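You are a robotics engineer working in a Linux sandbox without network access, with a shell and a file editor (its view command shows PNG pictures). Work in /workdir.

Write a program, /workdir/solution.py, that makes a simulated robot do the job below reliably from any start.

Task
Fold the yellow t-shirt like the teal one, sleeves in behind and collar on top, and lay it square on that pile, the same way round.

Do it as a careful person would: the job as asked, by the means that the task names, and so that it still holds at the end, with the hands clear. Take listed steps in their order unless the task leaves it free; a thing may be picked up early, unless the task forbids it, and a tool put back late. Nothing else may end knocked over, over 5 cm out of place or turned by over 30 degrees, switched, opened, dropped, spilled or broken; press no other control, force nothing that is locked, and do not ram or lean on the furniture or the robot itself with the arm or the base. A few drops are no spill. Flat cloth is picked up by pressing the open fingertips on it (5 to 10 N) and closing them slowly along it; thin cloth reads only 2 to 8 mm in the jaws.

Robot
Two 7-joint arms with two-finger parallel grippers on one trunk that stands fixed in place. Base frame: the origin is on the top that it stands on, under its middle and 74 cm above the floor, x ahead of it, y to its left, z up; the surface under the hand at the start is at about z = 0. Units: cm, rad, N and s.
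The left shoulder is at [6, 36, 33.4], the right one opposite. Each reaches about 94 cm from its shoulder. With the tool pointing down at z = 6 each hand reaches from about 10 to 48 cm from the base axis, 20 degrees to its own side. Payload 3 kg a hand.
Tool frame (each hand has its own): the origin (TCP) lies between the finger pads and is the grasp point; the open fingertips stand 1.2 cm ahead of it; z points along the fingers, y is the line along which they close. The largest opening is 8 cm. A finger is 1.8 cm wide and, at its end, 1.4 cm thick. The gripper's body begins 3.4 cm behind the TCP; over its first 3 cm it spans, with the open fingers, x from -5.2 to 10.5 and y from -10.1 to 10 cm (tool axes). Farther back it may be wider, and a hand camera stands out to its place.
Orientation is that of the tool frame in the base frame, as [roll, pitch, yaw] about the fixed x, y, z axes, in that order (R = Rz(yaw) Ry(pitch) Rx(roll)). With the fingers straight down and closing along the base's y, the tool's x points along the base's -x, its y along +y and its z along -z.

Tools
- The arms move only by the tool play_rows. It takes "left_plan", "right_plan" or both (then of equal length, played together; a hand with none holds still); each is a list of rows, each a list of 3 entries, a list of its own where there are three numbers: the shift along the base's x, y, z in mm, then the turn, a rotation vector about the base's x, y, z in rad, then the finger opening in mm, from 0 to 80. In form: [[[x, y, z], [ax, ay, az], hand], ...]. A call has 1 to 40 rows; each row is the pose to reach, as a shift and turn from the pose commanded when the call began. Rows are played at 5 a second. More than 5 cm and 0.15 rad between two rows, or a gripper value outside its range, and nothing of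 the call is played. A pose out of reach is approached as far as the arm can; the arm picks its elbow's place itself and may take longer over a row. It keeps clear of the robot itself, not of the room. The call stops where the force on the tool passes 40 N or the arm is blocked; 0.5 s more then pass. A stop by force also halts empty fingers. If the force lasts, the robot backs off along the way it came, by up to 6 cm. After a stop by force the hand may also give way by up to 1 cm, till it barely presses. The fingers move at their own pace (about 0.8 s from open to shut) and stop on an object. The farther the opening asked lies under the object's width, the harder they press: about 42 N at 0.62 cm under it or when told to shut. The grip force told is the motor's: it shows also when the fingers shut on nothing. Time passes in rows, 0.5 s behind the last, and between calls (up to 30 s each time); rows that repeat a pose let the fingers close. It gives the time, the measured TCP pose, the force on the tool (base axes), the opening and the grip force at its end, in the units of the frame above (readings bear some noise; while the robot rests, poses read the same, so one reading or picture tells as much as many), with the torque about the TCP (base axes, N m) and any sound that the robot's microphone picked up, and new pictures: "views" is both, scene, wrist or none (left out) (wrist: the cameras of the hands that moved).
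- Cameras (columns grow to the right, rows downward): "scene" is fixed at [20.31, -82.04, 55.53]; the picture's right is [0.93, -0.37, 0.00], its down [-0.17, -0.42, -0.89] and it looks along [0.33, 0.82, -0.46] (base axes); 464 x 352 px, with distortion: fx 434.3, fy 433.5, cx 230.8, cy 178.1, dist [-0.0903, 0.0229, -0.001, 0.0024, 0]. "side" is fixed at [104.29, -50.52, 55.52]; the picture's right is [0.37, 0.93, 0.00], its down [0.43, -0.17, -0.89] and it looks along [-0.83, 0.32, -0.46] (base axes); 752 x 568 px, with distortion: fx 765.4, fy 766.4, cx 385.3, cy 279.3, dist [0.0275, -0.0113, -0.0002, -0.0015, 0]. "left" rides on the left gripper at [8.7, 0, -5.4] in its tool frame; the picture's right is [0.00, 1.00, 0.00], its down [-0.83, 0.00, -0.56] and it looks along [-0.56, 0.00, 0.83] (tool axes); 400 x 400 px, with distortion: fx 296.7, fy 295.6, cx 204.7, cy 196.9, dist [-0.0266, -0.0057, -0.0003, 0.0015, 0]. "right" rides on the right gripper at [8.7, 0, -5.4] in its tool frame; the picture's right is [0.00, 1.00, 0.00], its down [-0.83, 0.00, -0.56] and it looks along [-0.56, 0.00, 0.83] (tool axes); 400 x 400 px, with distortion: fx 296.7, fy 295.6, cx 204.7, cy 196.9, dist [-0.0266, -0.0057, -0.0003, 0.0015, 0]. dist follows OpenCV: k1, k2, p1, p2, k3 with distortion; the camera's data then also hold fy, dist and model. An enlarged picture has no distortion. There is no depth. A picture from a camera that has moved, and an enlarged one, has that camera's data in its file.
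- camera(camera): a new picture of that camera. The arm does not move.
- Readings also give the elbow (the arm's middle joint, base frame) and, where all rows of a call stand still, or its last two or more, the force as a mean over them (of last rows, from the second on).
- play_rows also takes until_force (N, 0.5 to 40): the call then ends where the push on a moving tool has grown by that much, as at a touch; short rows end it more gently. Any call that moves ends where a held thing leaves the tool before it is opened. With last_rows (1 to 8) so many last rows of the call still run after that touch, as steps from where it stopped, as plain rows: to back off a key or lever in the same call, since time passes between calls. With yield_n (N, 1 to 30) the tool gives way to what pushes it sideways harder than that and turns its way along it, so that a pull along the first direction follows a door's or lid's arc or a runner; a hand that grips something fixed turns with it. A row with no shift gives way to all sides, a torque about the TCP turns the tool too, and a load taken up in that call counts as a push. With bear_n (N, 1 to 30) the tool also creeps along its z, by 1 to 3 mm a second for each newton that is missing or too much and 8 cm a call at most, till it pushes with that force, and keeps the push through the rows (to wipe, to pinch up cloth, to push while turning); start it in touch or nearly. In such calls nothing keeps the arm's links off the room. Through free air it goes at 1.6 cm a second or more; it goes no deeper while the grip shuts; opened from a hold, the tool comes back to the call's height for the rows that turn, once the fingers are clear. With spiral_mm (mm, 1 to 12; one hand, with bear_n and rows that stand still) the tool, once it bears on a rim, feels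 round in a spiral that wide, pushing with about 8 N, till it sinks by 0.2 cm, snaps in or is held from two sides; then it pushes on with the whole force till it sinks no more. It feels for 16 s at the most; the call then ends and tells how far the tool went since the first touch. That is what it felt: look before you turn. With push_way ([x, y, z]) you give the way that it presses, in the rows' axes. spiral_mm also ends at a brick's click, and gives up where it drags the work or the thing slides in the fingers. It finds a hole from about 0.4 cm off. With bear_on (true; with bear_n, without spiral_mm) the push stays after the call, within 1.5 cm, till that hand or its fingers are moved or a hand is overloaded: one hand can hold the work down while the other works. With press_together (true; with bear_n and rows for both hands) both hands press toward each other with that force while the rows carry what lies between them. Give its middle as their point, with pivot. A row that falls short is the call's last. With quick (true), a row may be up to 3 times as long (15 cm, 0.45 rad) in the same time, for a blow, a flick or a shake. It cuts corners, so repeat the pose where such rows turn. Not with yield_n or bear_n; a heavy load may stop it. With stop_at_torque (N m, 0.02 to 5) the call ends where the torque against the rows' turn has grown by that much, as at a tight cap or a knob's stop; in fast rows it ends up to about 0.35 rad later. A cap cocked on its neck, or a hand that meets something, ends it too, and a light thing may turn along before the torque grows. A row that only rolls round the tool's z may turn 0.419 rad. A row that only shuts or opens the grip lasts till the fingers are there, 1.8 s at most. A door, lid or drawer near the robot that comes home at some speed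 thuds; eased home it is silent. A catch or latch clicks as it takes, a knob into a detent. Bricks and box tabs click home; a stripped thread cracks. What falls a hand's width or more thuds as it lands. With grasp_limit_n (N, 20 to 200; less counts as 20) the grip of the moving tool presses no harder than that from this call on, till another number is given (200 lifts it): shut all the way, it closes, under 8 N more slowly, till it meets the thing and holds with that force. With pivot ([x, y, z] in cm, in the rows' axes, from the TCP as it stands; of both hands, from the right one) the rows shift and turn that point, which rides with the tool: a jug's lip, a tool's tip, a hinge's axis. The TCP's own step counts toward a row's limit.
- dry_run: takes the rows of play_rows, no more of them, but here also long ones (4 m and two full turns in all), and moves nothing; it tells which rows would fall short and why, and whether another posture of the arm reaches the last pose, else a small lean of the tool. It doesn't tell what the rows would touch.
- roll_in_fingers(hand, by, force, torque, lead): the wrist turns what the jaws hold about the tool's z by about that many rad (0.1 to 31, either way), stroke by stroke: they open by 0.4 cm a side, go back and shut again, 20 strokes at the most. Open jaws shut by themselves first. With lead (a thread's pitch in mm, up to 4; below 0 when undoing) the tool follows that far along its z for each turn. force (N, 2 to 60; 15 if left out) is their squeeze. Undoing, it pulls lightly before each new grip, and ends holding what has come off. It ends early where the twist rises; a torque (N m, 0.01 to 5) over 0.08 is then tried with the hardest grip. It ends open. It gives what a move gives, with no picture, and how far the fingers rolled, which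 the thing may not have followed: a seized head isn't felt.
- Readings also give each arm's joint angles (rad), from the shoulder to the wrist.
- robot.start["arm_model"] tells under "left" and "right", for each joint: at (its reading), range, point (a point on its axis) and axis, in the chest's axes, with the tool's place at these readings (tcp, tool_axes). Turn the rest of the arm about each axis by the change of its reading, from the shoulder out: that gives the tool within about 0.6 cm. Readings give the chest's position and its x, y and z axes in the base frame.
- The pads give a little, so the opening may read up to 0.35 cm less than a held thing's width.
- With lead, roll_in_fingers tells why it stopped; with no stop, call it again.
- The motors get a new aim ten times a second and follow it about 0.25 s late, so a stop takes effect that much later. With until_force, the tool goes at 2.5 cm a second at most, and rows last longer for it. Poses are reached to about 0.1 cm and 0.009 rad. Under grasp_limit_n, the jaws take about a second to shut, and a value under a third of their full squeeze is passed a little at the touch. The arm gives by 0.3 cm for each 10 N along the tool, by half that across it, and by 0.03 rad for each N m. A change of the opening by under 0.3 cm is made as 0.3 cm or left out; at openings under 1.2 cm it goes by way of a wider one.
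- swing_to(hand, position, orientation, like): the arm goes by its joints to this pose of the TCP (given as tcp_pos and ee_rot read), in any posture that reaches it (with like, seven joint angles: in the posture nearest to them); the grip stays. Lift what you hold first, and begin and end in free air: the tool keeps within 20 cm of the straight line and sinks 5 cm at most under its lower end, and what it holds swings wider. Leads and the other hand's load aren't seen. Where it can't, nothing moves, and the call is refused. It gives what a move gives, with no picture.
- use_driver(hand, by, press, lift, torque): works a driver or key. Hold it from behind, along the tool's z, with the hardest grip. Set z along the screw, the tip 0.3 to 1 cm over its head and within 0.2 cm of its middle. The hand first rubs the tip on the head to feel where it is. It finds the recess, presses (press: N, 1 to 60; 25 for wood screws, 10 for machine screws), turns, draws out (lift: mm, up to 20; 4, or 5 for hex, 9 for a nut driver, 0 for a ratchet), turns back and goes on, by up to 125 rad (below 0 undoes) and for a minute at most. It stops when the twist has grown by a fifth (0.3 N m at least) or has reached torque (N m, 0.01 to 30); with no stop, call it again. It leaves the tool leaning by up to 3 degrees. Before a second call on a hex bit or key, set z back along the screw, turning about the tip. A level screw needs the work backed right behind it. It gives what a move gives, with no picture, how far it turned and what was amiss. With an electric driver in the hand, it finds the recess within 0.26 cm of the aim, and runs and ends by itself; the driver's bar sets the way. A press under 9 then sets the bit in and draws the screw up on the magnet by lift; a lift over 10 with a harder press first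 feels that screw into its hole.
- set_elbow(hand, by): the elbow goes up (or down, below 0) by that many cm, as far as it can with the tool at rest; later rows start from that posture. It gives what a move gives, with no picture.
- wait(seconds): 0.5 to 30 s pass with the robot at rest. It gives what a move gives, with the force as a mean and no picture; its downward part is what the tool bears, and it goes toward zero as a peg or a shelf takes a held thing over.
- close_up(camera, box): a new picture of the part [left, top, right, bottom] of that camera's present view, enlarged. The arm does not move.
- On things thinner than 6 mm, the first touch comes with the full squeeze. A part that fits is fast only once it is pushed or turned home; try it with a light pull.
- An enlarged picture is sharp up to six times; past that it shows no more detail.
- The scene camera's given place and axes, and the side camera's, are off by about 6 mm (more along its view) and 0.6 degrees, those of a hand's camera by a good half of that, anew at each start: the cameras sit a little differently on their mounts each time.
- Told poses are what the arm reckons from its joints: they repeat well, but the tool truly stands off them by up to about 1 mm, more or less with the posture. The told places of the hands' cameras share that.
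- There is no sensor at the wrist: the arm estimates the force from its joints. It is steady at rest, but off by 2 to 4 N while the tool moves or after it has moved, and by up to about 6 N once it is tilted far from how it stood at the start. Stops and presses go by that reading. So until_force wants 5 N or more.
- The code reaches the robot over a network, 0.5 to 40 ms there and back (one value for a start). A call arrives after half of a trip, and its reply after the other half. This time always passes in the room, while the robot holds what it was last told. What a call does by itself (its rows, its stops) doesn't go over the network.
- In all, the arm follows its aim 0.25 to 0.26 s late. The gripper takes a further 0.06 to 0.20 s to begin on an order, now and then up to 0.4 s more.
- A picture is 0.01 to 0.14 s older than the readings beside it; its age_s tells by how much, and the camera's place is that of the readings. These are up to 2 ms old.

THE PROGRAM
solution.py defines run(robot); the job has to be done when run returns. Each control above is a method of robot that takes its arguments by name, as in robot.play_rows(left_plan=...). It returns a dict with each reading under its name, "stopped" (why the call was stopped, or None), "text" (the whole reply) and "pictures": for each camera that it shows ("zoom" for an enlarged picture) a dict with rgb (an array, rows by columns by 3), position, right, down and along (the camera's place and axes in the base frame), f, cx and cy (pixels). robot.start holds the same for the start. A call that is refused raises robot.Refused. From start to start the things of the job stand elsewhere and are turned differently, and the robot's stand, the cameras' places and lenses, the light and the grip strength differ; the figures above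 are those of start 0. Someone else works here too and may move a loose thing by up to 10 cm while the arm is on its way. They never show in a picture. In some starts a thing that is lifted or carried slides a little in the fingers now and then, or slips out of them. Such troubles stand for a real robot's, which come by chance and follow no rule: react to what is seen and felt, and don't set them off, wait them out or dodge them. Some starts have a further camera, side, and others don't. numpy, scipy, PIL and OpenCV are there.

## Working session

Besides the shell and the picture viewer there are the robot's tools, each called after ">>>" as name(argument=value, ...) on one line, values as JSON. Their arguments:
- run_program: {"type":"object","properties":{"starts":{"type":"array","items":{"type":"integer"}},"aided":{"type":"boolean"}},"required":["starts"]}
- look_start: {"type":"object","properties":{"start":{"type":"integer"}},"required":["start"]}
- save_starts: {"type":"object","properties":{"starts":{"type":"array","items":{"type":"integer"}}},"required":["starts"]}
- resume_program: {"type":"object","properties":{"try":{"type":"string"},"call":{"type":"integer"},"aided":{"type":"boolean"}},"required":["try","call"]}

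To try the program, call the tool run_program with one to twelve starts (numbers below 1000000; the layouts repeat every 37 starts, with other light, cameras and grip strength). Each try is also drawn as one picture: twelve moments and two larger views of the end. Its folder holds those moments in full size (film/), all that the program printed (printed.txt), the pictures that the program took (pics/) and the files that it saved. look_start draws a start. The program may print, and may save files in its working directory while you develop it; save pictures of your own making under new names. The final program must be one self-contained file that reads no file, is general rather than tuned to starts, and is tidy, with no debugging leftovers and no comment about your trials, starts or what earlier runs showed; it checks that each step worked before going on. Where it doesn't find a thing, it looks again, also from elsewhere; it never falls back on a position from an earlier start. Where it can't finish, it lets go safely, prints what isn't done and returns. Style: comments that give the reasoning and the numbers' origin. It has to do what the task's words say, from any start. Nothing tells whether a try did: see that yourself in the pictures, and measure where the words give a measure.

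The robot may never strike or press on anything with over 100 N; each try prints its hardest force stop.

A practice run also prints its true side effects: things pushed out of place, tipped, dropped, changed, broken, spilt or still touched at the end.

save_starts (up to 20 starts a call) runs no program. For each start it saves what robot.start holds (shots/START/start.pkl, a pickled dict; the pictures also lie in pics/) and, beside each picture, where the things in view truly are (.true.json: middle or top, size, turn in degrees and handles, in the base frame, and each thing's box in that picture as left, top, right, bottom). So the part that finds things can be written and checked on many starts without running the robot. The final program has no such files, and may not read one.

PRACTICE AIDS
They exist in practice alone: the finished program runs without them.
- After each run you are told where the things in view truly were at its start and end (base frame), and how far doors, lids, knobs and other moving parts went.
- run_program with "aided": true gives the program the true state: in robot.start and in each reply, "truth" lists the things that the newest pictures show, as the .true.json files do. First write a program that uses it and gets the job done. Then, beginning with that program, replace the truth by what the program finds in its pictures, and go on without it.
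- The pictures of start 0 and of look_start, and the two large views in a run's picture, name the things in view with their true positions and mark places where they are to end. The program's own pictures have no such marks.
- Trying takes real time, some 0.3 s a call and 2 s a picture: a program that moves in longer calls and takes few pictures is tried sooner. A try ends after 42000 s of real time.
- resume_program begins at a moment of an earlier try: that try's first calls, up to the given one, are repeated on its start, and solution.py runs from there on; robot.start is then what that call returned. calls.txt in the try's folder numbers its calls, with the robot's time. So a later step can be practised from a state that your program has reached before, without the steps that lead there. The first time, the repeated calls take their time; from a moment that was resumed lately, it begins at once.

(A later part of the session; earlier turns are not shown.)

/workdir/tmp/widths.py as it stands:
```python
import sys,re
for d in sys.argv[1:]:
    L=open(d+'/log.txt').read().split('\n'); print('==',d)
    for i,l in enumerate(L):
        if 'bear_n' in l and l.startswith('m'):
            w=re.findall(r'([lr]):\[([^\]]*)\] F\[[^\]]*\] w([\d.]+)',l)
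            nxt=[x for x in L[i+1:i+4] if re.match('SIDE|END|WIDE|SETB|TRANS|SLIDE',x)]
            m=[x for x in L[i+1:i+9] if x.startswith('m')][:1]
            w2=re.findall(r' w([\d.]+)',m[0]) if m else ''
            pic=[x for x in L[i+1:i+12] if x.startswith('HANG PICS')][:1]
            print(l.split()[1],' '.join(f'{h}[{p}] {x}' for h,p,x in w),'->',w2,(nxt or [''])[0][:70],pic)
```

```bash
cd /workdir; for s in 3 30 15 2 5; do echo == $s; grep -E 'TEAL|^pile|^DRAW |^PUSH |FAIL|Error|NoWay|bear_n' runs/020_start$s/log.txt | sed -e 's/ e[0-9]* q\[[^]]*\]//' | cut -c1-170; done; for s in 11 35; do echo == $s; tail -22 runs/020_start$s/log.txt | cut -c1-220; done
```

```text
== 3
FIRST TEAL [33.9, -52.0, 3.1] -48.0
FIRST TEALW [33.8, -52.1, 1.0] -51.0
pile 0.1 moved [-0.32, 0.05] turned -0.15 at [34.16, -51.57] 42.49
DRAW [0.0, 15.0] 9 (0, 0) yaw 0.0
m10 t=33.0 real=902 rows=17 r:[45.2, -41.5, 4.8, 0.7, -0.0, 0.0] F[-5.1, -4.6, 10.4] w7.95 ERR1.0 {'bear_n': 9, 'push_way': [0, 0, -1]} 
DRAWN TEAL [42.8, -44.4, 3.1] -45.0
DRAWN TEALW [42.3, -44.5, 1.0] -48.0
pile 0.12 moved [0.7, 11.85] turned 3.32 at [43.37, -44.08] 45.81
PUSH 0.65
PUSHED TEAL [34.7, -51.4, 3.1] -47.0
PUSHED TEALW [34.9, -51.0, 1.0] -48.0
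pile 0.1 moved [-1.22, -10.85] turned -1.6 at [34.93, -51.01] 44.2
DRAW [0.0, 15.0] 16 (0, 0) yaw 0.0
m20 t=54.5 real=1003 rows=17 r:[45.6, -40.7, 4.7, 0.8, -0.0, -0.0] F[-5.8, -6.4, 15.7] w7.95 ERR1.1 {'bear_n': 16, 'push_way': [0, 0, -1]} 
DRAWN TEAL [44.7, -42.1, 3.1] -45.0
DRAWN TEALW [44.5, -41.8, 1.0] -46.0
pile 0.11 moved [0.55, 13.71] turned 1.97 at [45.14, -41.85] 46.17
PUSH 0.65
PUSHED TEAL [34.6, -51.3, 3.1] -46.0
PUSHED TEALW [34.9, -50.9, 1.0] -47.0
pile 0.1 moved [-1.22, -13.7] turned -1.7 at [34.77, -50.89] 44.47
== 30
FIRST TEAL [24.3, -51.0, 3.1] -47.0
FIRST TEALW [24.1, -51.0, 1.0] -50.0
pile 0.12 moved [0.15, -0.86] turned 0.57 at [23.8, -50.88] 43.84
DRAW [0.0, 15.0] 9 (2.5, 2) yaw 0.0
m10 t=35.2 real=930 rows=17 r:[37.8, -41.0, 4.8, 0.8, 0.0, -0.0] F[-1.6, -0.5, 7.3] w7.96 ERR1.0 {'bear_n': 9, 'push_way': [0, 0, -1]} 
DRAWN TEAL [32.5, -43.7, 3.1] -43.0
DRAWN TEALW [31.8, -43.8, 1.0] -46.0
pile 0.13 moved [0.42, 11.2] turned 4.38 at [32.17, -43.42] 48.22
PUSH 0.75
PUSHED TEAL [24.7, -51.0, 3.1] -45.0
PUSHED TEALW [24.9, -50.5, 1.0] -46.0
pile 0.12 moved [-0.95, -10.99] turned -2.74 at [24.13, -50.99] 45.48
DRAW [0.0, 15.0] 16 (2.5, 2) yaw 0.0
m20 t=59.8 real=1043 rows=17 r:[37.8, -40.8, 4.7, 0.8, -0.0, -0.0] F[-1.5, -2.2, 17.3] w7.96 ERR1.1 {'bear_n': 16, 'push_way': [0, 0, -1]} 
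DRAWN TEAL [33.8, -42.1, 3.1] -44.0
DRAWN TEALW [33.6, -41.7, 1.0] -45.0
pile 0.11 moved [0.31, 12.9] turned 1.4 at [33.4, -42.0] 46.88
PUSH 0.75
PUSHED TEAL [24.9, -50.9, 3.1] -46.0
PUSHED TEALW [25.1, -50.3, 1.0] -46.0
pile 0.12 moved [-0.52, -12.69] turned -2.18 at [24.35, -50.91] 44.69
== 15
FIRST TEAL [31.2, -57.4, 3.1] -37.0
FIRST TEALW [30.7, -56.8, 1.0] -40.0
pile 0.14 moved [-0.24, 0.46] turned -0.31 at [31.66, -57.5] 53.72
DRAW [0.0, 15.0] 12 (0, 0) yaw 0.0
m10 t=32.9 real=835 rows=17 r:[40.5, -45.4, 4.7, 0.9, -0.0, -0.0] F[-5.6, -5.8, 13.9] w7.95 ERR1.1 {'bear_n': 12, 'push_way': [0, 0, -1]} 
DRAWN TEAL [38.6, -47.9, 3.1] -36.0
DRAWN TEALW [37.6, -47.7, 1.0] -39.0
pile 0.11 moved [0.5, 11.78] turned 1.49 at [39.03, -48.3] 55.21
PUSH 0.5
PUSHED TEAL [31.7, -57.0, 3.1] -35.0
PUSHED TEALW [31.6, -55.8, 1.0] -36.0
pile 0.13 moved [-0.61, -11.22] turned 0.69 at [32.13, -57.17] 55.9
DRAW [0.0, 15.0] 6 (0, 0) yaw 0.0
m20 t=53.6 real=915 rows=10 r:[40.6, -44.7, 5.1, 1.0, -0.0, -0.0] F[-1.7, -3.2, 2.6] w7.95 ERR0.7 {'bear_n': 6, 'push_way': [0, 0, -1]} 
DRAWN TEAL [35.0, -51.9, 3.1] -37.0
DRAWN TEALW [33.1, -53.6, 1.0] -38.0
pile 0.11 moved [-0.03, 6.07] turned -2.47 at [35.51, -52.12] 53.43
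PUSH 0.5
PUSHED TEAL [31.7, -56.7, 3.1] -36.0
PUSHED TEALW [31.3, -56.2, 1.0] -36.0
pile 0.12 moved [0.11, -5.97] turned 1.47 at [32.05, -56.98] 54.9
== 2
FIRST TEAL [43.6, 10.8, 3.1] 43.0
FIRST TEALW [43.6, 10.7, 1.0] 40.0
pile 0.14 moved [-0.07, -0.1] turned 0.06 at [43.76, 10.98] 133.94
DRAW [0.0, 10.0] 9 (0, 0) yaw -180.0
m10 t=25.6 real=120 rows=12 l:[36.9, 18.0, 4.9, -0.8, 0.0, -0.0] F[3.6, -2.6, 7.0] w7.99 ERR0.9 {'bear_n': 9, 'push_way': [0, 0, -1]} 
DRAWN TEAL [38.4, 16.2, 3.1] 43.0
DRAWN TEALW [38.6, 15.8, 1.0] 41.0
pile 0.14 moved [-0.01, 7.47] turned 0.37 at [38.57, 16.35] 134.3
DRAW [-0.04, -7.47] 9 (0, 0) yaw -180.0
m15 t=34.6 real=197 rows=10 l:[38.8, 16.1, 5.3, -0.8, -0.0, 0.0] F[-0.9, 0.3, 1.5] w7.99 ERR7.2 {'bear_n': 9, 'push_way': [0, 0, -1]} stopped in row 4 (left hand): the fo
DRAWN TEAL [38.5, 16.1, 3.1] 43.0
DRAWN TEALW [38.7, 15.7, 1.0] 41.0
pile 0.18 moved [-0.0, -0.36] turned 0.06 at [38.82, 16.09] 134.36
DRAW [0.0, 10.0] 16 (0, 0) yaw 89.95
m20 t=45.4 real=304 rows=12 l:[36.9, 18.2, 5.0, -2.4, -0.0, 0.0] F[-1.8, 0.5, 4.2] w7.96 ERR7.2 {'bear_n': 16, 'push_way': [0, 0, -1]} stopped in row 7 (left hand): the f
DRAWN TEAL [37.5, 17.2, 3.1] 43.0
DRAWN TEALW [37.7, 16.9, 1.0] 41.0
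pile 0.26 moved [0.22, 1.94] turned 0.54 at [37.62, 17.62] 134.9
DRAW [-0.34, -9.04] 16 (0, 0) yaw -180.0
m25 t=54.4 real=398 rows=12 l:[39.7, 15.4, 5.0, -0.8, -0.0, 0.0] F[-2.2, 1.2, 4.3] w7.99 ERR6.0 {'bear_n': 16, 'push_way': [0, 0, -1]} stopped in row 7 (left hand): the f
DRAWN TEAL [38.7, 16.0, 3.1] 43.0
DRAWN TEALW [38.7, 16.0, 1.0] 40.0
pile 0.15 moved [-0.12, -2.07] turned -0.9 at [39.0, 16.07] 134.0
== 5
FIRST TEAL [57.5, 30.2, 3.1] 50.0
FIRST TEALW [57.1, 29.8, 1.0] 47.0
pile 0.13 moved [0.04, -0.25] turned -0.08 at [57.62, 30.05] 140.61
DRAW [0.0, 10.0] 12 (0, 0) yaw -180.0
m10 t=35.1 real=1003 rows=12 l:[50.1, 36.3, 4.8, -0.7, 0.0, -0.0] F[4.3, -3.3, 10.0] w8.01 ERR1.0 {'bear_n': 12, 'push_way': [0, 0, -1]} 
DRAWN TEAL [51.2, 35.5, 3.1] 50.0
DRAWN TEALW [52.2, 33.9, 1.0] 47.0
pile 0.14 moved [0.09, 8.28] turned 0.05 at [51.27, 35.37] 140.66
DRAW [-0.1, -8.28] 12 (0, 0) yaw -180.0
m15 t=45.4 real=1053 rows=11 l:[57.6, 30.1, 4.8, -0.7, -0.0, 0.0] F[-6.5, 5.3, 11.9] w8.01 ERR1.0 {'bear_n': 12, 'push_way': [0, 0, -1]} 
DRAWN TEAL [55.8, 31.8, 3.1] 49.0
DRAWN TEALW [56.5, 30.6, 1.0] 46.0
pile 0.14 moved [0.07, -6.0] turned -1.1 at [55.96, 31.63] 139.56
DRAW [0.0, 10.0] 6 (0, 0) yaw -180.0
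m20 t=54.8 real=1076 rows=7 l:[48.3, 38.1, 5.1, -0.7, 0.0, -0.0] F[0.7, -0.1, 2.1] w8.01 ERR0.7 {'bear_n': 6, 'push_way': [0, 0, -1]} 
DRAWN TEAL [53.2, 34.0, 3.1] 49.0
DRAWN TEALW [55.5, 31.4, 1.0] 47.0
pile 0.13 moved [-0.05, 3.67] turned 0.41 at [53.13, 33.97] 139.96
DRAW [-0.12, -5.95] 6 (0, 0) yaw -180.0
m25 t=63.8 real=1099 rows=5 l:[57.6, 30.0, 5.2, -0.7, -0.0, 0.0] F[-1.6, 1.9, 0.4] w8.01 {'bear_n': 6, 'push_way': [0, 0, -1]} 
DRAWN TEAL [53.9, 33.7, 3.1] 47.0
DRAWN TEALW [56.1, 31.1, 1.0] 45.0
pile 0.14 moved [0.28, -1.12] turned -1.63 at [54.17, 33.46] 138.34
== 11
m11 t=40.2 real=864 rows=swing r:[35.7, -42.4, 29.4, 0.8, -0.0, -0.0] F[-0.6, 0.6, -0.5] w7.98 e0 q[-0.2,-0.8,-0.0,2.8,-0.0,1.1,-1.0]  
   dry right stop 0 of 3 [29.7, -42.4, 18.1, 0.8, -0.0, -0.0] ['joint 2, 4 at its end (1 is at the shoulder); short by 0.5 cm and 0.0 rad']
   dry right stop 0 of 3 [28.2, -44.0, 18.1, 0.8, -0.0, -0.0] ["the arm would meet the robot's body; short by 3.3 cm and 0.0 rad"]
m12 t=42.6 real=875 rows=swing r:[32.9, -51.8, 29.4, -0.8, 0.0, 0.0] F[-0.5, 1.0, -0.4] w7.98 e0 q[-0.5,-0.7,0.0,2.8,0.0,1.0,0.2]  
   dry right stop 0 of 3 [28.8, -44.9, 14.4, -0.8, 0.0, 0.0] ['joint 2, 4 at its end (1 is at the shoulder); short by 2.2 cm and 0.0 rad']
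m13 t=47.3 real=888 rows=swing r:[33.7, -44.6, 29.4, 2.4, 0.0, -0.0] F[-1.2, 0.6, -0.7] w7.98 e0 q[-0.3,-0.8,-0.0,2.9,-0.0,1.1,-2.7]  
   dry right stop 0 of 3 [27.7, -44.6, 18.1, 2.4, 0.0, -0.0] ['joint 2, 4, 7 at its end (1 is at the shoulder); short by 2.2 cm and 0.0 rad']
m14 t=50.0 real=897 rows=swing r:[31.7, -49.3, 29.4, 0.8, 0.0, -0.0] F[0.5, 0.3, -0.2] w7.98 e1 q[-0.5,-0.8,-0.0,2.9,-0.0,1.1,-1.3]  
   dry right stop 0 of 3 [28.7, -44.1, 18.1, 0.8, 0.0, -0.0] ['joint 2, 4 at its end (1 is at the shoulder); short by 1.2 cm and 0.0 rad']
m15 t=52.5 real=904 rows=swing r:[35.7, -42.4, 29.4, 2.4, -0.0, 0.0] F[-0.2, 2.0, 0.8] w7.98 e1 q[-0.2,-0.8,-0.0,2.8,-0.0,1.1,-2.6]  
   dry right stop 0 of 3 [29.7, -42.4, 18.1, 2.4, -0.0, 0.0] ['joint 2, 4 at its end (1 is at the shoulder); short by 0.5 cm and 0.0 rad']
FAILED Traceback (most recent call last):
  File "solution.py", line 1326, in run
    draw(job, np.array([0, 15.0]), force, speed)
    ~~~~^^^^^^^^^^^^^^^^^^^^^^^^^^^^^^^^^^^^^^^^
  File "solution.py", line 1289, in draw
    plan, hover, stops = job.approach(plans, 80)
                         ~~~~~~~~~~~~^^^^^^^^^^^
  File "solution.py", line 911, in approach
    raise NoWay('the arms have no way for the next step')
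<run_path>.NoWay: the arms have no way for the next step

== 35
   dry right stop 0 of 3 [25.8, -51.2, 14.4, 2.4, 0.0, 0.0] ["the arm would meet the robot's body; short by 3.6 cm and 0.0 rad"]
m11 t=42.0 real=865 rows=swing r:[27.8, -54.6, 29.4, -2.3, 0.0, -0.0] F[2.6, -1.9, -0.5] w7.99 e0 q[-0.7,-0.8,0.0,2.9,0.0,1.1,1.6]  
   dry right stop 0 of 3 [25.8, -51.2, 14.4, -2.3, 0.0, 0.0] ['joint 2, 4 at its end (1 is at the shoulder); short by 1.9 cm and 0.0 rad']
m12 t=47.0 real=879 rows=swing r:[27.8, -54.6, 29.4, 0.9, -0.0, -0.0] F[3.2, -0.1, 0.3] w7.99 e1 q[-0.7,-0.8,0.0,2.9,0.0,1.1,-1.6]  
   dry right stop 0 of 3 [25.8, -51.2, 14.4, 0.9, 0.0, 0.0] ['joint 2, 4 at its end (1 is at the shoulder); short by 2.0 cm and 0.0 rad']
m13 t=50.1 real=887 rows=swing r:[29.8, -51.2, 29.4, -0.7, -0.0, -0.0] F[0.4, 0.0, 1.7] w7.99 e0 q[-0.6,-0.9,-0.0,2.9,-0.0,1.1,0.2]  
   dry right stop 0 of 3 [25.8, -51.2, 14.4, -0.7, 0.0, 0.0] ['joint 2, 4 at its end (1 is at the shoulder); short by 1.9 cm and 0.0 rad']
m14 t=55.2 real=902 rows=swing r:[27.9, -54.6, 29.4, 2.4, 0.0, 0.0] F[1.4, 0.0, 0.9] w7.99 e1 q[-0.7,-0.8,-0.0,2.9,-0.0,1.1,-3.1]  
   dry right stop 0 of 3 [26.3, -52.1, 18.2, 2.4, 0.0, 0.0] ["the arm would meet the robot's body; short by 1.0 cm and 0.0 rad"]
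m15 t=62.5 real=921 rows=swing r:[33.8, -51.2, 29.4, -2.3, -0.0, -0.0] F[-0.5, -1.0, 0.8] w7.99 e0 q[-0.5,-0.7,0.0,2.8,0.0,1.0,1.8]  
   dry right stop 0 of 3 [25.8, -51.2, 14.4, -2.3, 0.0, 0.0] ['joint 2, 4 at its end (1 is at the shoulder); short by 1.2 cm and 0.0 rad']
FAILED Traceback (most recent call last):
  File "solution.py", line 1326, in run
    draw(job, np.array([0, 15.0]), force, speed)
    ~~~~^^^^^^^^^^^^^^^^^^^^^^^^^^^^^^^^^^^^^^^^
  File "solution.py", line 1289, in draw
    plan, hover, stops = job.approach(plans, 80)
                         ~~~~~~~~~~~~^^^^^^^^^^^
  File "solution.py", line 911, in approach
    raise NoWay('the arms have no way for the next step')
<run_path>.NoWay: the arms have no way for the next step
```

```bash
cd /workdir && grep -v -E 'TEAL|PICS|TRUTH' runs/020_start2/log.txt | cut -c1-420 | sed -n '5,60p'
```

```text
   swing refused left [25.3, 30.4, 20.0, -1.1, 0.0, 0.0] it found no way there; nothing moved
m4 t=13.1 real=40 rows=11 l:[28.2, 28.9, 19.2, -0.8, -0.1, -0.0] F[0.3, 0.1, 0.9] w8.01 ERR4.5 e34 q[1.2,-1.3,-1.2,3.0,-1.0,1.4,0.2]  
     | left hand out of reach, approached as far as the arm can: row 11 (row 11: the arm would meet the robot's body; short by 4.5 cm and 0.087 rad)
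m5 t=14.3 real=44 rows=1 l:[27.4, 29.3, 22.2, -0.9, -0.1, 0.0] F[-0.1, -0.6, -0.3] w0.0 e35 q[1.2,-1.5,-1.1,3.0,-1.0,1.6,0.2]  
     | left hand out of reach, approached as far as the arm can: row 1 (row 1: the arm would meet the robot's body; short by 0.6 cm and 0.017 rad)
m6 t=15.0 real=47 rows=1 l:[27.4, 29.3, 22.2, -0.9, -0.1, 0.0] F[0.4, -0.6, -0.3] w0.0 ERR4.3 e35 q[1.2,-1.5,-1.1,3.0,-1.0,1.6,0.2]  
     | left hand out of reach, approached as far as the arm can: row 1 (row 1: the arm would meet the robot's body; short by 4.3 cm and 0.105 rad)
m7 t=18.5 real=57 rows=swing l:[47.5, 9.2, 36.7, -0.5, -0.5, 0.3] F[0.2, -0.1, 1.1] w0.0 e0 q[0.5,0.2,0.0,1.7,0.0,1.9,0.1]  
pile 0.14 moved [-0.07, -0.1] turned 0.06 at [43.76, 10.98] 133.94
m8 t=21.0 real=65 rows=swing l:[43.8, 11.0, 22.4, -0.8, -0.0, -0.0] F[1.0, 0.1, -0.4] w0.0 e0 q[0.5,-0.1,0.0,2.5,0.0,0.7,-0.2]  
plan cost 0.0 extra 0.0 tries 0 swings 1
DRAW [0.0, 10.0] 9 (0, 0) yaw -180.0
m9 t=22.7 real=70 rows=6 l:[43.8, 11.0, 5.7, -0.8, -0.0, 0.0] F[0.5, 0.7, 1.3] w7.99 e1 q[0.5,0.3,0.0,2.5,-0.0,0.3,-0.2]  
m10 t=25.6 real=120 rows=12 l:[36.9, 18.0, 4.9, -0.8, 0.0, -0.0] F[3.6, -2.6, 7.0] w7.99 ERR0.9 e0 q[0.5,0.2,0.0,2.8,-0.1,0.1,-0.2] {'bear_n': 9, 'push_way': [0, 0, -1]} 
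m11 t=26.7 real=153 rows=3 l:[36.7, 18.2, 14.6, -0.8, 0.0, 0.0] F[0.0, 1.2, -0.6] w7.99 e1 q[0.5,-0.2,0.1,2.9,0.0,0.5,-0.3]  
m12 t=29.2 real=164 rows=swing l:[40.7, 16.6, 36.7, -0.4, -0.5, 0.2] F[0.3, 0.0, 0.6] w7.99 e0 q[0.4,-0.1,0.1,2.1,0.1,1.8,0.1]  
pile 0.14 moved [-0.01, 7.47] turned 0.37 at [38.57, 16.35] 134.3
m13 t=31.6 real=172 rows=swing l:[38.5, 16.3, 22.4, -0.8, 0.0, 0.0] F[0.2, 0.9, 0.0] w7.99 e0 q[0.6,-0.3,-0.0,2.7,-0.0,0.7,-0.2]  
plan cost 0.0 extra 0.0 tries 0 swings 1
DRAW [-0.04, -7.47] 9 (0, 0) yaw -180.0
m14 t=33.4 real=177 rows=6 l:[38.6, 16.4, 5.8, -0.8, 0.0, 0.0] F[-0.6, -0.8, 0.8] w7.99 e0 q[0.5,0.2,-0.0,2.8,-0.0,0.2,-0.3]  
m15 t=34.6 real=197 rows=10 l:[38.8, 16.1, 5.3, -0.8, -0.0, 0.0] F[-0.9, 0.3, 1.5] w7.99 ERR7.2 e0 q[0.5,0.2,0.0,2.8,-0.0,0.2,-0.2] {'bear_n': 9, 'push_way': [0, 0, -1]} stopped in row 4 (left hand): the force on the tool passed its limit at 40 N (the readings are from after the stop); the commanded pose is now the measured one
m16 t=35.8 real=209 rows=3 l:[38.8, 16.1, 15.2, -0.8, 0.0, -0.0] F[0.1, 0.5, -1.2] w7.99 e0 q[0.5,-0.1,0.0,2.8,-0.0,0.5,-0.2]  
m17 t=38.3 real=218 rows=swing l:[47.5, 9.1, 36.7, -0.5, -0.5, 0.3] F[0.3, -1.2, 1.3] w7.99 e0 q[0.5,0.2,0.0,1.7,0.0,1.8,0.1]  
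pile 0.18 moved [-0.0, -0.36] turned 0.06 at [38.82, 16.09] 134.36
m18 t=41.9 real=230 rows=swing l:[38.8, 16.0, 22.4, -2.4, -0.0, -0.0] F[0.7, 0.6, 0.3] w7.99 e0 q[0.6,-0.3,-0.0,2.7,-0.0,0.7,-1.8]  
plan cost 1.81 extra 0.0 tries 0 swings 1
DRAW [0.0, 10.0] 16 (0, 0) yaw 89.95
m19 t=43.6 real=236 rows=6 l:[38.8, 16.1, 5.8, -2.4, -0.0, -0.0] F[1.1, -0.1, -0.7] w7.99 e0 q[0.6,0.2,-0.0,2.8,0.0,0.2,-1.8]  
m20 t=45.4 real=304 rows=12 l:[36.9, 18.2, 5.0, -2.4, -0.0, 0.0] F[-1.8, 0.5, 4.2] w7.96 ERR7.2 e0 q[0.5,0.2,0.0,2.8,0.0,0.1,-1.8] {'bear_n': 16, 'push_way': [0, 0, -1]} stopped in row 7 (left hand): the force on the tool passed its limit at 40 N (the readings are from after the stop); the commanded pose is now the measured one
m21 t=46.5 real=334 rows=3 l:[36.9, 18.1, 14.9, -2.4, 0.0, 0.0] F[0.0, 0.3, -2.0] w7.99 e0 q[0.5,-0.2,0.0,2.9,-0.0,0.5,-1.8]  
m22 t=48.5 real=340 rows=swing l:[29.6, 19.7, 36.7, -2.1, 0.3, 0.5] F[-0.4, -0.4, -0.9] w7.99 e6 q[0.7,-0.8,0.2,2.7,-0.4,1.4,-1.2]  
pile 0.26 moved [0.22, 1.94] turned 0.54 at [37.62, 17.62] 134.9
m23 t=50.7 real=349 rows=swing l:[37.6, 17.6, 22.4, -0.8, -0.0, 0.0] F[-1.1, -0.1, 0.5] w7.99 e0 q[0.5,-0.4,0.0,2.8,0.0,0.7,-0.3]  
plan cost 0.0 extra 0.0 tries 0 swings 1
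DRAW [-0.34, -9.04] 16 (0, 0) yaw -180.0
m24 t=52.5 real=355 rows=6 l:[37.7, 17.6, 5.8, -0.8, -0.0, -0.0] F[-0.4, 0.6, 0.7] w7.99 e0 q[0.5,0.2,0.0,2.8,0.0,0.2,-0.3]  
m25 t=54.4 real=398 rows=12 l:[39.7, 15.4, 5.0, -0.8, -0.0, 0.0] F[-2.2, 1.2, 4.3] w7.99 ERR6.0 e0 q[0.5,0.2,0.0,2.7,-0.0,0.2,-0.2] {'bear_n': 16, 'push_way': [0, 0, -1]} stopped in row 7 (left hand): the force on the tool passed its limit at 40 N (the readings are from after the stop); the commanded pose is now the measured one
m26 t=55.6 real=410 rows=3 l:[39.7, 15.3, 14.9, -0.8, -0.0, 0.0] F[-0.2, 0.0, -0.5] w7.99 e0 q[0.5,-0.1,0.0,2.7,0.0,0.5,-0.2]  
m27 t=58.2 real=417 rows=swing l:[47.4, 9.1, 36.6, -0.5, -0.5, 0.3] F[0.4, -0.4, 1.6] w7.99 e0 q[0.5,0.2,0.0,1.7,0.0,1.8,0.1]  
pile 0.15 moved [-0.12, -2.07] turned -0.9 at [39.0, 16.07] 134.0
```

View /workdir/runs/020_start2/film.png

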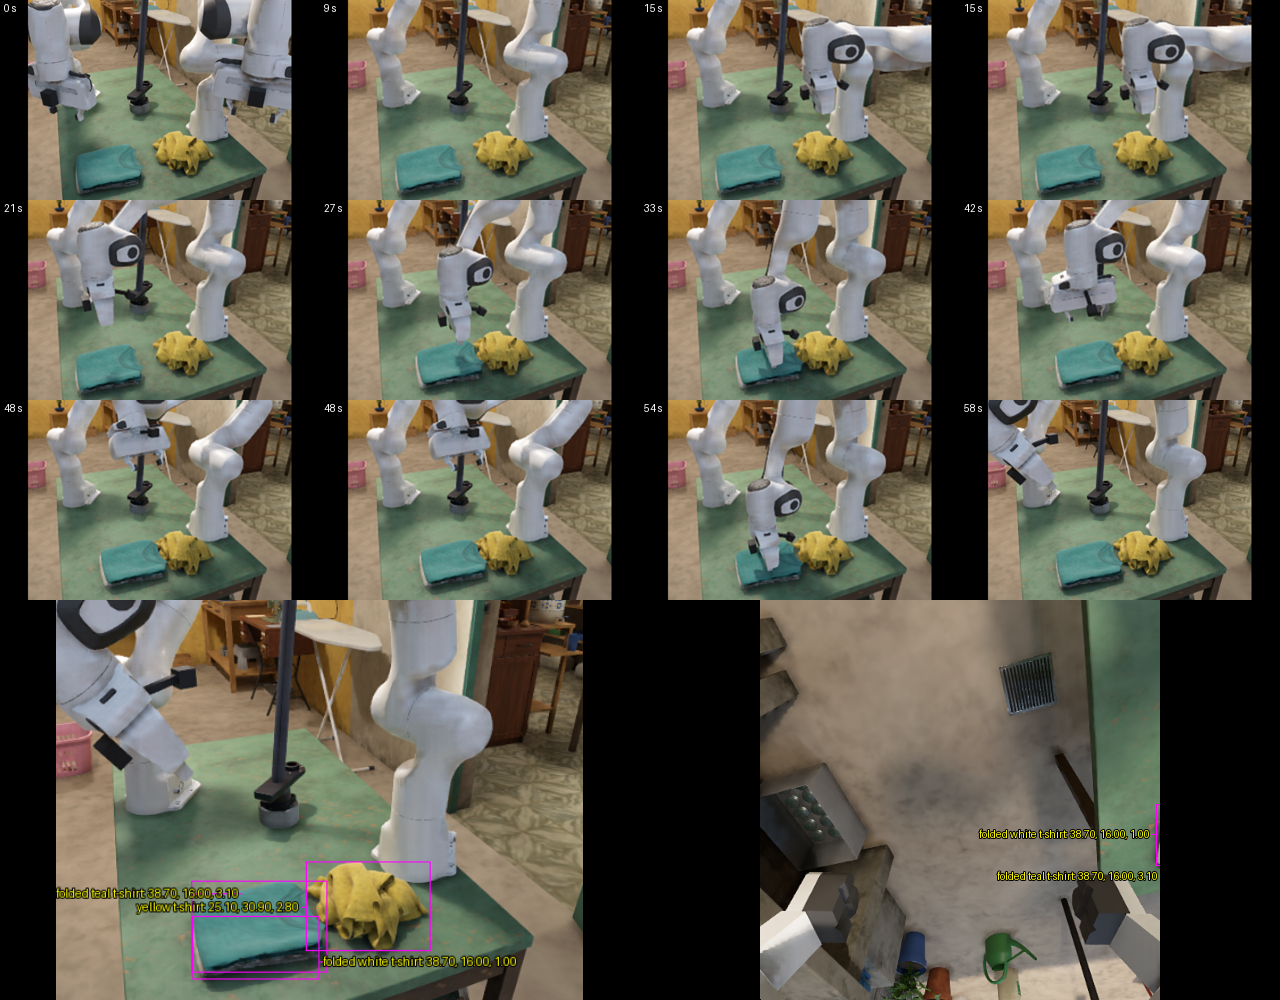

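```bash
cd /workdir && ls runs/020_start3/pics | grep png | tr '\n' ' '; cat tmp/mont.py; grep -A8 '^PUSH ' runs/020_start3/log.txt | cut -c1-200
```

```text
000_left.png 000_right.png 000_scene.png 000_side.png 004_left.png 005_right.png 013_right.png 022_right.png 026_right.png 027_right.png 027_scene.png 030_right.png 039_right.png 043_right.png 044_right.png 044_scene.png 047_right.png import sys,cv2,numpy as np
def mont(files,out,cols=4,h=400):
    ims=[]
    for f in files:
        im=cv2.imread(f)
        if im is None: continue
        s=h/im.shape[0]; im=cv2.resize(im,(int(im.shape[1]*s),h),interpolation=cv2.INTER_AREA if s<1 else cv2.INTER_CUBIC)
        p=f.split('/'); lab=(p[1].split('_',1)[-1].replace('start','s')+' ' if len(p)>2 else '')+p[-1][:-4]
        cv2.putText(im,lab,(4,14),0,0.45,(0,0,0),3); cv2.putText(im,lab,(4,14),0,0.45,(255,255,255),1); ims.append(im)
    rows=[np.hstack(ims[i:i+cols]) for i in range(0,len(ims),cols)]
    W=max(r.shape[1] for r in rows)
    cv2.imwrite(out,np.vstack([np.pad(r,((0,0),(0,W-r.shape[1]),(0,0))) for r in rows]))
if __name__=='__main__': mont(sys.argv[3:],'/workdir/tmp/a.png',int(sys.argv[1]),int(sys.argv[2]))
PUSH 0.65
m14 t=40.2 real=930 rows=7 r:[53.9, -33.2, 2.0, 0.8, -0.4, -0.5] F[0.9, -1.1, 1.9] w7.95 e2 q[0.4,0.7,-0.2,2.0,-0.3,1.0,-0.4]  
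m15 t=43.7 real=950 rows=15 r:[43.9, -42.8, 2.3, 0.7, -0.5, -0.4] F[3.5, 2.0, 10.2] w7.94 e3 q[0.3,0.5,-0.3,2.4,-0.4,0.8,-0.4]  
m16 t=44.8 real=954 rows=3 r:[48.2, -38.8, 9.9, 0.7, -0.5, -0.4] F[-1.3, -1.1, 1.3] w7.95 e2 q[0.3,0.4,-0.3,2.3,-0.3,1.1,-0.4]  
m17 t=47.2 real=961 rows=swing r:[35.8, -47.7, 36.7, 1.2, -0.2, -0.5] F[1.6, -0.2, 1.1] w7.95 e7 q[-0.4,-0.7,0.3,2.6,-0.4,1.3,-1.2]  
PUSHED PICS 030
PUSHED TRUTH [[81.0, -67.9, -73.8], [83.3, -66.7, -69.7], [81.1, -70.1, -73.9], [63.7, -57.7, -73.9]] neck [87.5, -57.4, -73.8] open 0.25 top -65.6 corners [[87.0, -70.7, -73.8], [92.5, -57.3, -72.5],
PUSHED TEAL [34.7, -51.4, 3.1] -47.0
PUSHED TEALW [34.9, -51.0, 1.0] -48.0
--
PUSH 0.65
m24 t=61.7 real=1031 rows=7 r:[55.7, -30.8, 2.0, 0.8, -0.5, -0.5] F[-1.1, -1.2, 0.9] w7.95 e2 q[0.4,0.7,-0.2,1.9,-0.3,1.1,-0.4]  
m25 t=65.8 real=1055 rows=18 r:[43.9, -42.7, 2.4, 0.7, -0.5, -0.4] F[2.6, 2.7, 11.4] w7.95 e3 q[0.3,0.5,-0.3,2.4,-0.4,0.8,-0.4]  
m26 t=66.9 real=1058 rows=3 r:[48.0, -38.7, 10.1, 0.7, -0.5, -0.4] F[-1.1, -1.1, 0.5] w7.95 e2 q[0.3,0.3,-0.3,2.3,-0.3,1.1,-0.4]  
m27 t=69.3 real=1062 rows=swing r:[35.7, -47.7, 36.6, 1.2, -0.2, -0.5] F[0.6, -0.4, 1.2] w7.95 e7 q[-0.4,-0.7,0.3,2.6,-0.4,1.3,-1.2]  
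PUSHED PICS 047
PUSHED TRUTH [[81.0, -67.9, -73.8], [83.3, -66.7, -69.7], [81.1, -70.1, -73.9], [63.7, -57.7, -73.9]] neck [87.5, -57.4, -73.8] open 0.25 top -65.6 corners [[87.0, -70.7, -73.8], [92.5, -57.3, -72.5],
PUSHED TEAL [34.6, -51.3, 3.1] -46.0
PUSHED TEALW [34.9, -50.9, 1.0] -47.0
```

```bash
cd /workdir && python tmp/mont.py 3 420 runs/020_start3/pics/026_right.png runs/020_start3/pics/027_right.png runs/020_start3/pics/027_scene.png runs/020_start30/pics/0{26,27}_right.png runs/020_start30/pics/027_scene.png; ls runs/020_start3/film
```

```text
00_0s.png
01_6s.png
02_13s.png
03_22s.png
04_27s.png
05_33s.png
06_44s.png
07_49s.png
08_55s.png
09_60s.png
10_66s.png
11_69s.png
```

View /workdir/tmp/a.png

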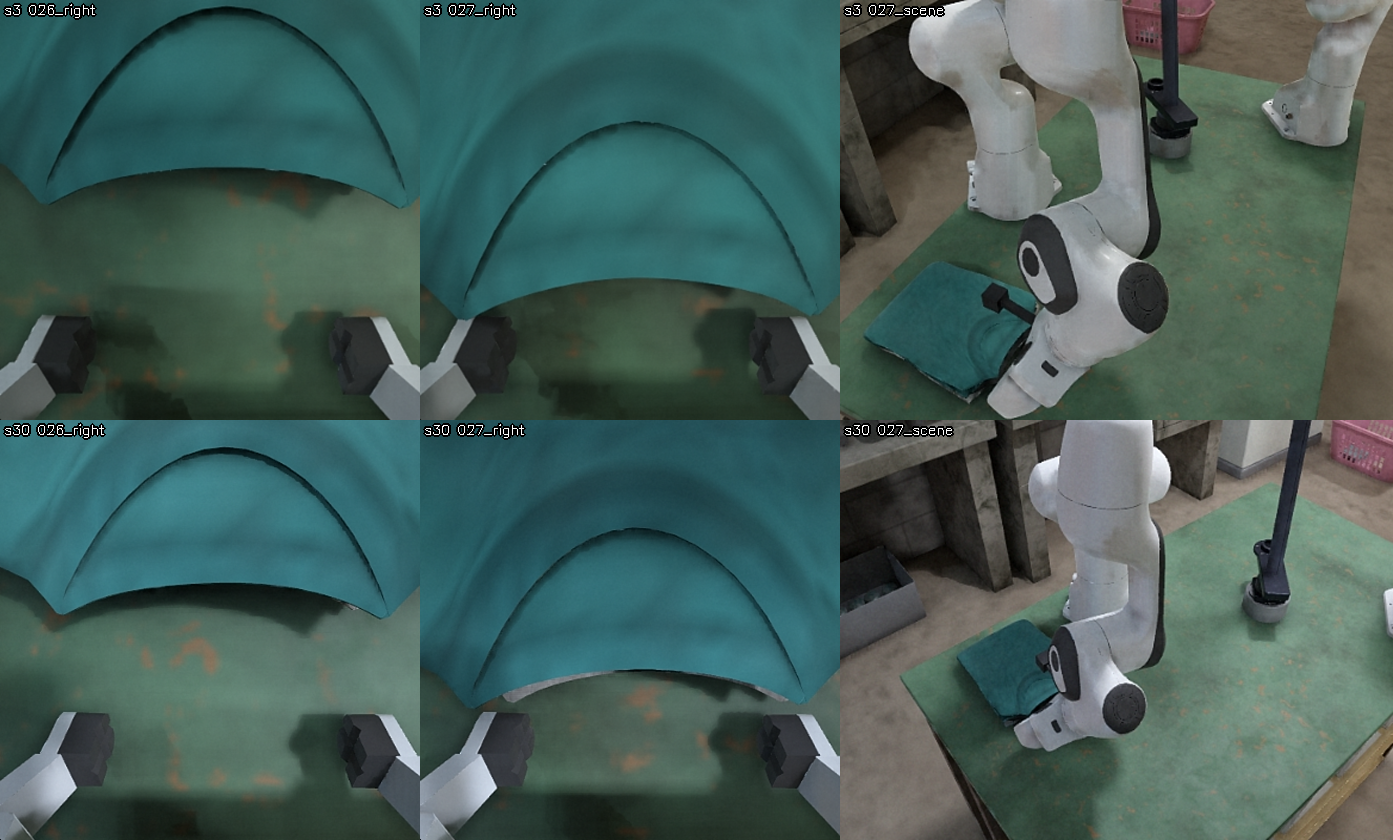

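```bash
cd /workdir
python tmp/widths.py runs/019_start{3,4,12,0,9,11,21,30,15,1,5,8} | grep -E 'SIDE|==' | sed -e 's/berth//' | cut -c1-210
```

```text
== runs/019_start3
t=96.4 l[47.7, -2.2, 1.4, -2.8, 0.0, -0.0] 0.36 r[12.1, -13.1, 1.8, 0.3, -0.3, -0.2] 0.36 -> ['0.35', '0.34'] SIDE  [42.0, -6.0] 140 1 drag 4 rough True last True ['HANG PICS 050']
== runs/019_start4
t=85.3 l[49.7, -8.0, 1.5, -3.0, -0.0, -0.0] 0.32 r[13.8, -12.3, 1.8, 0.1, -0.3, -0.2] 0.36 -> ['0.32', '0.32'] SIDE  [42.0, -6.0] 140 1 drag 4 rough True last True ['HANG PICS 048']
t=121.2 l[24.3, -1.6, 1.5, -0.6, 0.0, 0.0] 0.24 r[55.4, -22.3, 1.5, 2.5, 0.0, 0.0] 0.28 -> ['0.24', '0.24'] SIDE  [42.0, -6.0] 140 1 drag 4 rough False last False ['HANG PICS 066']
t=187.0 l[28.8, -2.6, 1.5, -0.4, -0.0, -0.0] 0.24 r[64.2, -18.8, 1.4, 2.7, 0.0, 0.0] 0.28 -> ['0.24', '0.28'] SIDE  [32.0, -14.0] 140 -1 drag 14 rough False last True ['HANG PICS 100']
t=220.8 l[13.8, -9.1, 1.5, -0.7, 0.0, -0.0] 0.36 r[44.6, -34.0, 1.5, 2.5, 0.0, 0.0] 0.28 -> ['0.32', '0.24'] SIDE  [42.0, -6.0] 140 1 drag 4 rough False last False ['HANG PICS 116']
== runs/019_start12
t=130.7 l[50.2, -13.7, 1.4, -3.8, 0.0, -0.0] 0.36 r[21.0, 8.6, 1.4, -0.7, -0.0, 0.0] 0.25 -> ['0.34', '0.25'] SIDE  [40.0, -10.0] 130 1 drag 4 rough False last True ['HANG PICS 066']
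t=165.7 l[21.1, -2.6, 1.5, -0.8, 0.0, 0.0] 0.39 r[46.4, -28.3, 1.6, 2.3, 0.0, 0.0] 0.48 -> ['0.39', '0.45'] SIDE  [40.0, -10.0] 130 1 drag 4 rough False last False ['HANG PICS 083']
t=195.6 l[22.9, -3.3, 1.5, -0.8, -0.0, -0.0] 0.42 r[48.2, -29.6, 1.5, 2.3, 0.0, 0.0] 0.31 -> ['0.39', '0.28'] SIDE  [40.0, -10.0] 130 1 drag 4 rough False last True ['HANG PICS 099']
== runs/019_start0
t=121.9 l[41.2, 7.3, 1.5, -0.9, 0.0, 0.0] 0.24 r[64.3, -21.5, 1.5, 2.2, 0.0, 0.0] 0.39 -> ['0.21', '0.36'] SIDE  [30.0, -8.0] 220 1 drag 4 rough False last True ['HANG PICS 063']
== runs/019_start9
t=127.6 l[15.1, 8.7, 1.7, -0.4, -0.3, 0.1] 0.4 r[50.0, -4.0, 1.5, 2.8, -0.0, 0.0] 0.36 -> ['0.36', '0.36'] SIDE  [28.0, -10.0] 230 1 drag 9 rough False last True ['HANG PICS 066']
== runs/019_start11
t=131.2 l[14.7, 8.5, 1.6, -0.3, -0.3, 0.1] 0.38 r[50.1, -3.4, 1.5, 2.3, 0.0, -0.0] 0.38 -> ['0.35', '0.37'] SIDE  [28.0, -6.0] 220 1 drag 9 rough False last True ['HANG PICS 065']
== runs/019_start21
t=191.3 l[24.2, -0.3, 1.5, -1.3, 0.0, -0.0] 0.36 r[36.1, -36.3, 1.6, 1.9, -0.1, 0.2] 0.27 -> ['0.36', '0.27'] SIDE  [46.0, -8.0] 70 1 drag 9 rough False last True ['HANG PICS 097']
== runs/019_start30
t=189.8 l[18.8, 6.8, 1.6, -0.5, -0.1, 0.1] 0.31 r[49.8, -10.6, 1.5, 2.6, 0.0, 0.0] 0.38 -> ['0.29', '0.38'] SIDE  [36.0, -20.0] 300 1 drag 14 rough False last True ['HANG PICS 100']
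== runs/019_start15
t=120.6 l[36.8, 3.9, 1.5, -0.9, 0.0, -0.0] 0.29 r[60.5, -24.8, 1.4, 2.3, 0.0, 0.0] 0.35 -> ['0.27', '0.35'] SIDE  [34.0, -18.0] 300 1 drag 14 rough False last True ['HANG PICS 064']
== runs/019_start1
== runs/019_start5
t=157.7 l[15.0, -9.6, 1.5, 0.5, 0.0, -0.0] 0.33 r[47.6, 7.3, 1.4, 3.1, 0.0, 0.0] 0.27 -> ['0.33', '0.27'] SIDE  [36.0, 4.0] 220 -1 drag 4 rough False last False ['HANG PICS 078']
t=194.8 l[46.5, 22.8, 1.5, -2.5, -0.0, 0.0] 0.27 r[16.1, 0.7, 1.5, 0.1, 0.0, 0.0] 0.3 -> ['0.27', '0.27'] SIDE  [36.0, 4.0] 220 -1 drag 4 rough False last True ['HANG PICS 095']
== runs/019_start8
```

```bash
cd /workdir && grep -l 'has been moved' runs/*/log.txt; python - <<'E'
import glob,re,numpy as np,ast
for f in sorted(glob.glob('runs/*/log.txt')):
    if '020_' in f: continue
    T=[]
    for l in open(f):
        m=re.search(r'^(.*)TEAL (\[[^\]]*\]) (\S+)',l)
        if m: T.append((m[1],np.array(ast.literal_eval(m[2]))[:2]))
    ev=[(T[i][0].strip(),T[i+1][0].strip(),round(float(np.linalg.norm(T[i+1][1]-T[i][1])),1)) for i in range(len(T)-1) if np.linalg.norm(T[i+1][1]-T[i][1])>0.5]
    if ev: print(f[5:-8],ev)
E
ls runs/019_start9 runs/020_start3; head -30 runs/020_start3/calls.txt | cut -c1-150
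```

```text
runs/016_start21/log.txt
017_start12 [('WATCH pile', 'WATCH pile', 9.1)]
017_start19 [('WATCH pile', 'WATCH pile', 11.5)]
017_start35 [('WATCH pile', 'WATCH pile', 9.1)]
019_start11 [('LOOK landed', 'LOOK landed', 8.6), ('LOOK landed', 'LOOK landed', 0.6)]
019_start30 [('LOOK landed', 'LOOK landed', 1.1)]
019_start9 [('HANG', 'LOOK landed', 1.3), ('LOOK landed', 'LOOK landed', 4.9)]
runs/019_start9:
calls.txt
film
film.png
log.txt
pics
printed.txt
solution.py

runs/020_start3:
calls.txt
film
film.png
log.txt
pics
printed.txt
solution.py
1 2.7 s swing_to
2 5.5 s swing_to
3 5.5 s camera
4 5.5 s camera
5 10.1 s swing_to
6 13.1 s swing_to
7 17.4 s play_rows
8 22.0 s play_rows
9 25.6 s swing_to
10 25.6 s camera
11 27.4 s swing_to
12 27.4 s dry_run
13 29.1 s play_rows
14 33.0 s play_rows
15 34.1 s play_rows
16 36.4 s swing_to
17 36.4 s camera
18 38.3 s swing_to
19 38.3 s dry_run
20 40.2 s play_rows
21 43.7 s play_rows
22 44.8 s play_rows
23 47.2 s swing_to
24 47.2 s camera
25 48.9 s swing_to
26 48.9 s dry_run
27 50.6 s play_rows
28 54.5 s play_rows
29 55.6 s play_rows
30 58.0 s swing_to
```

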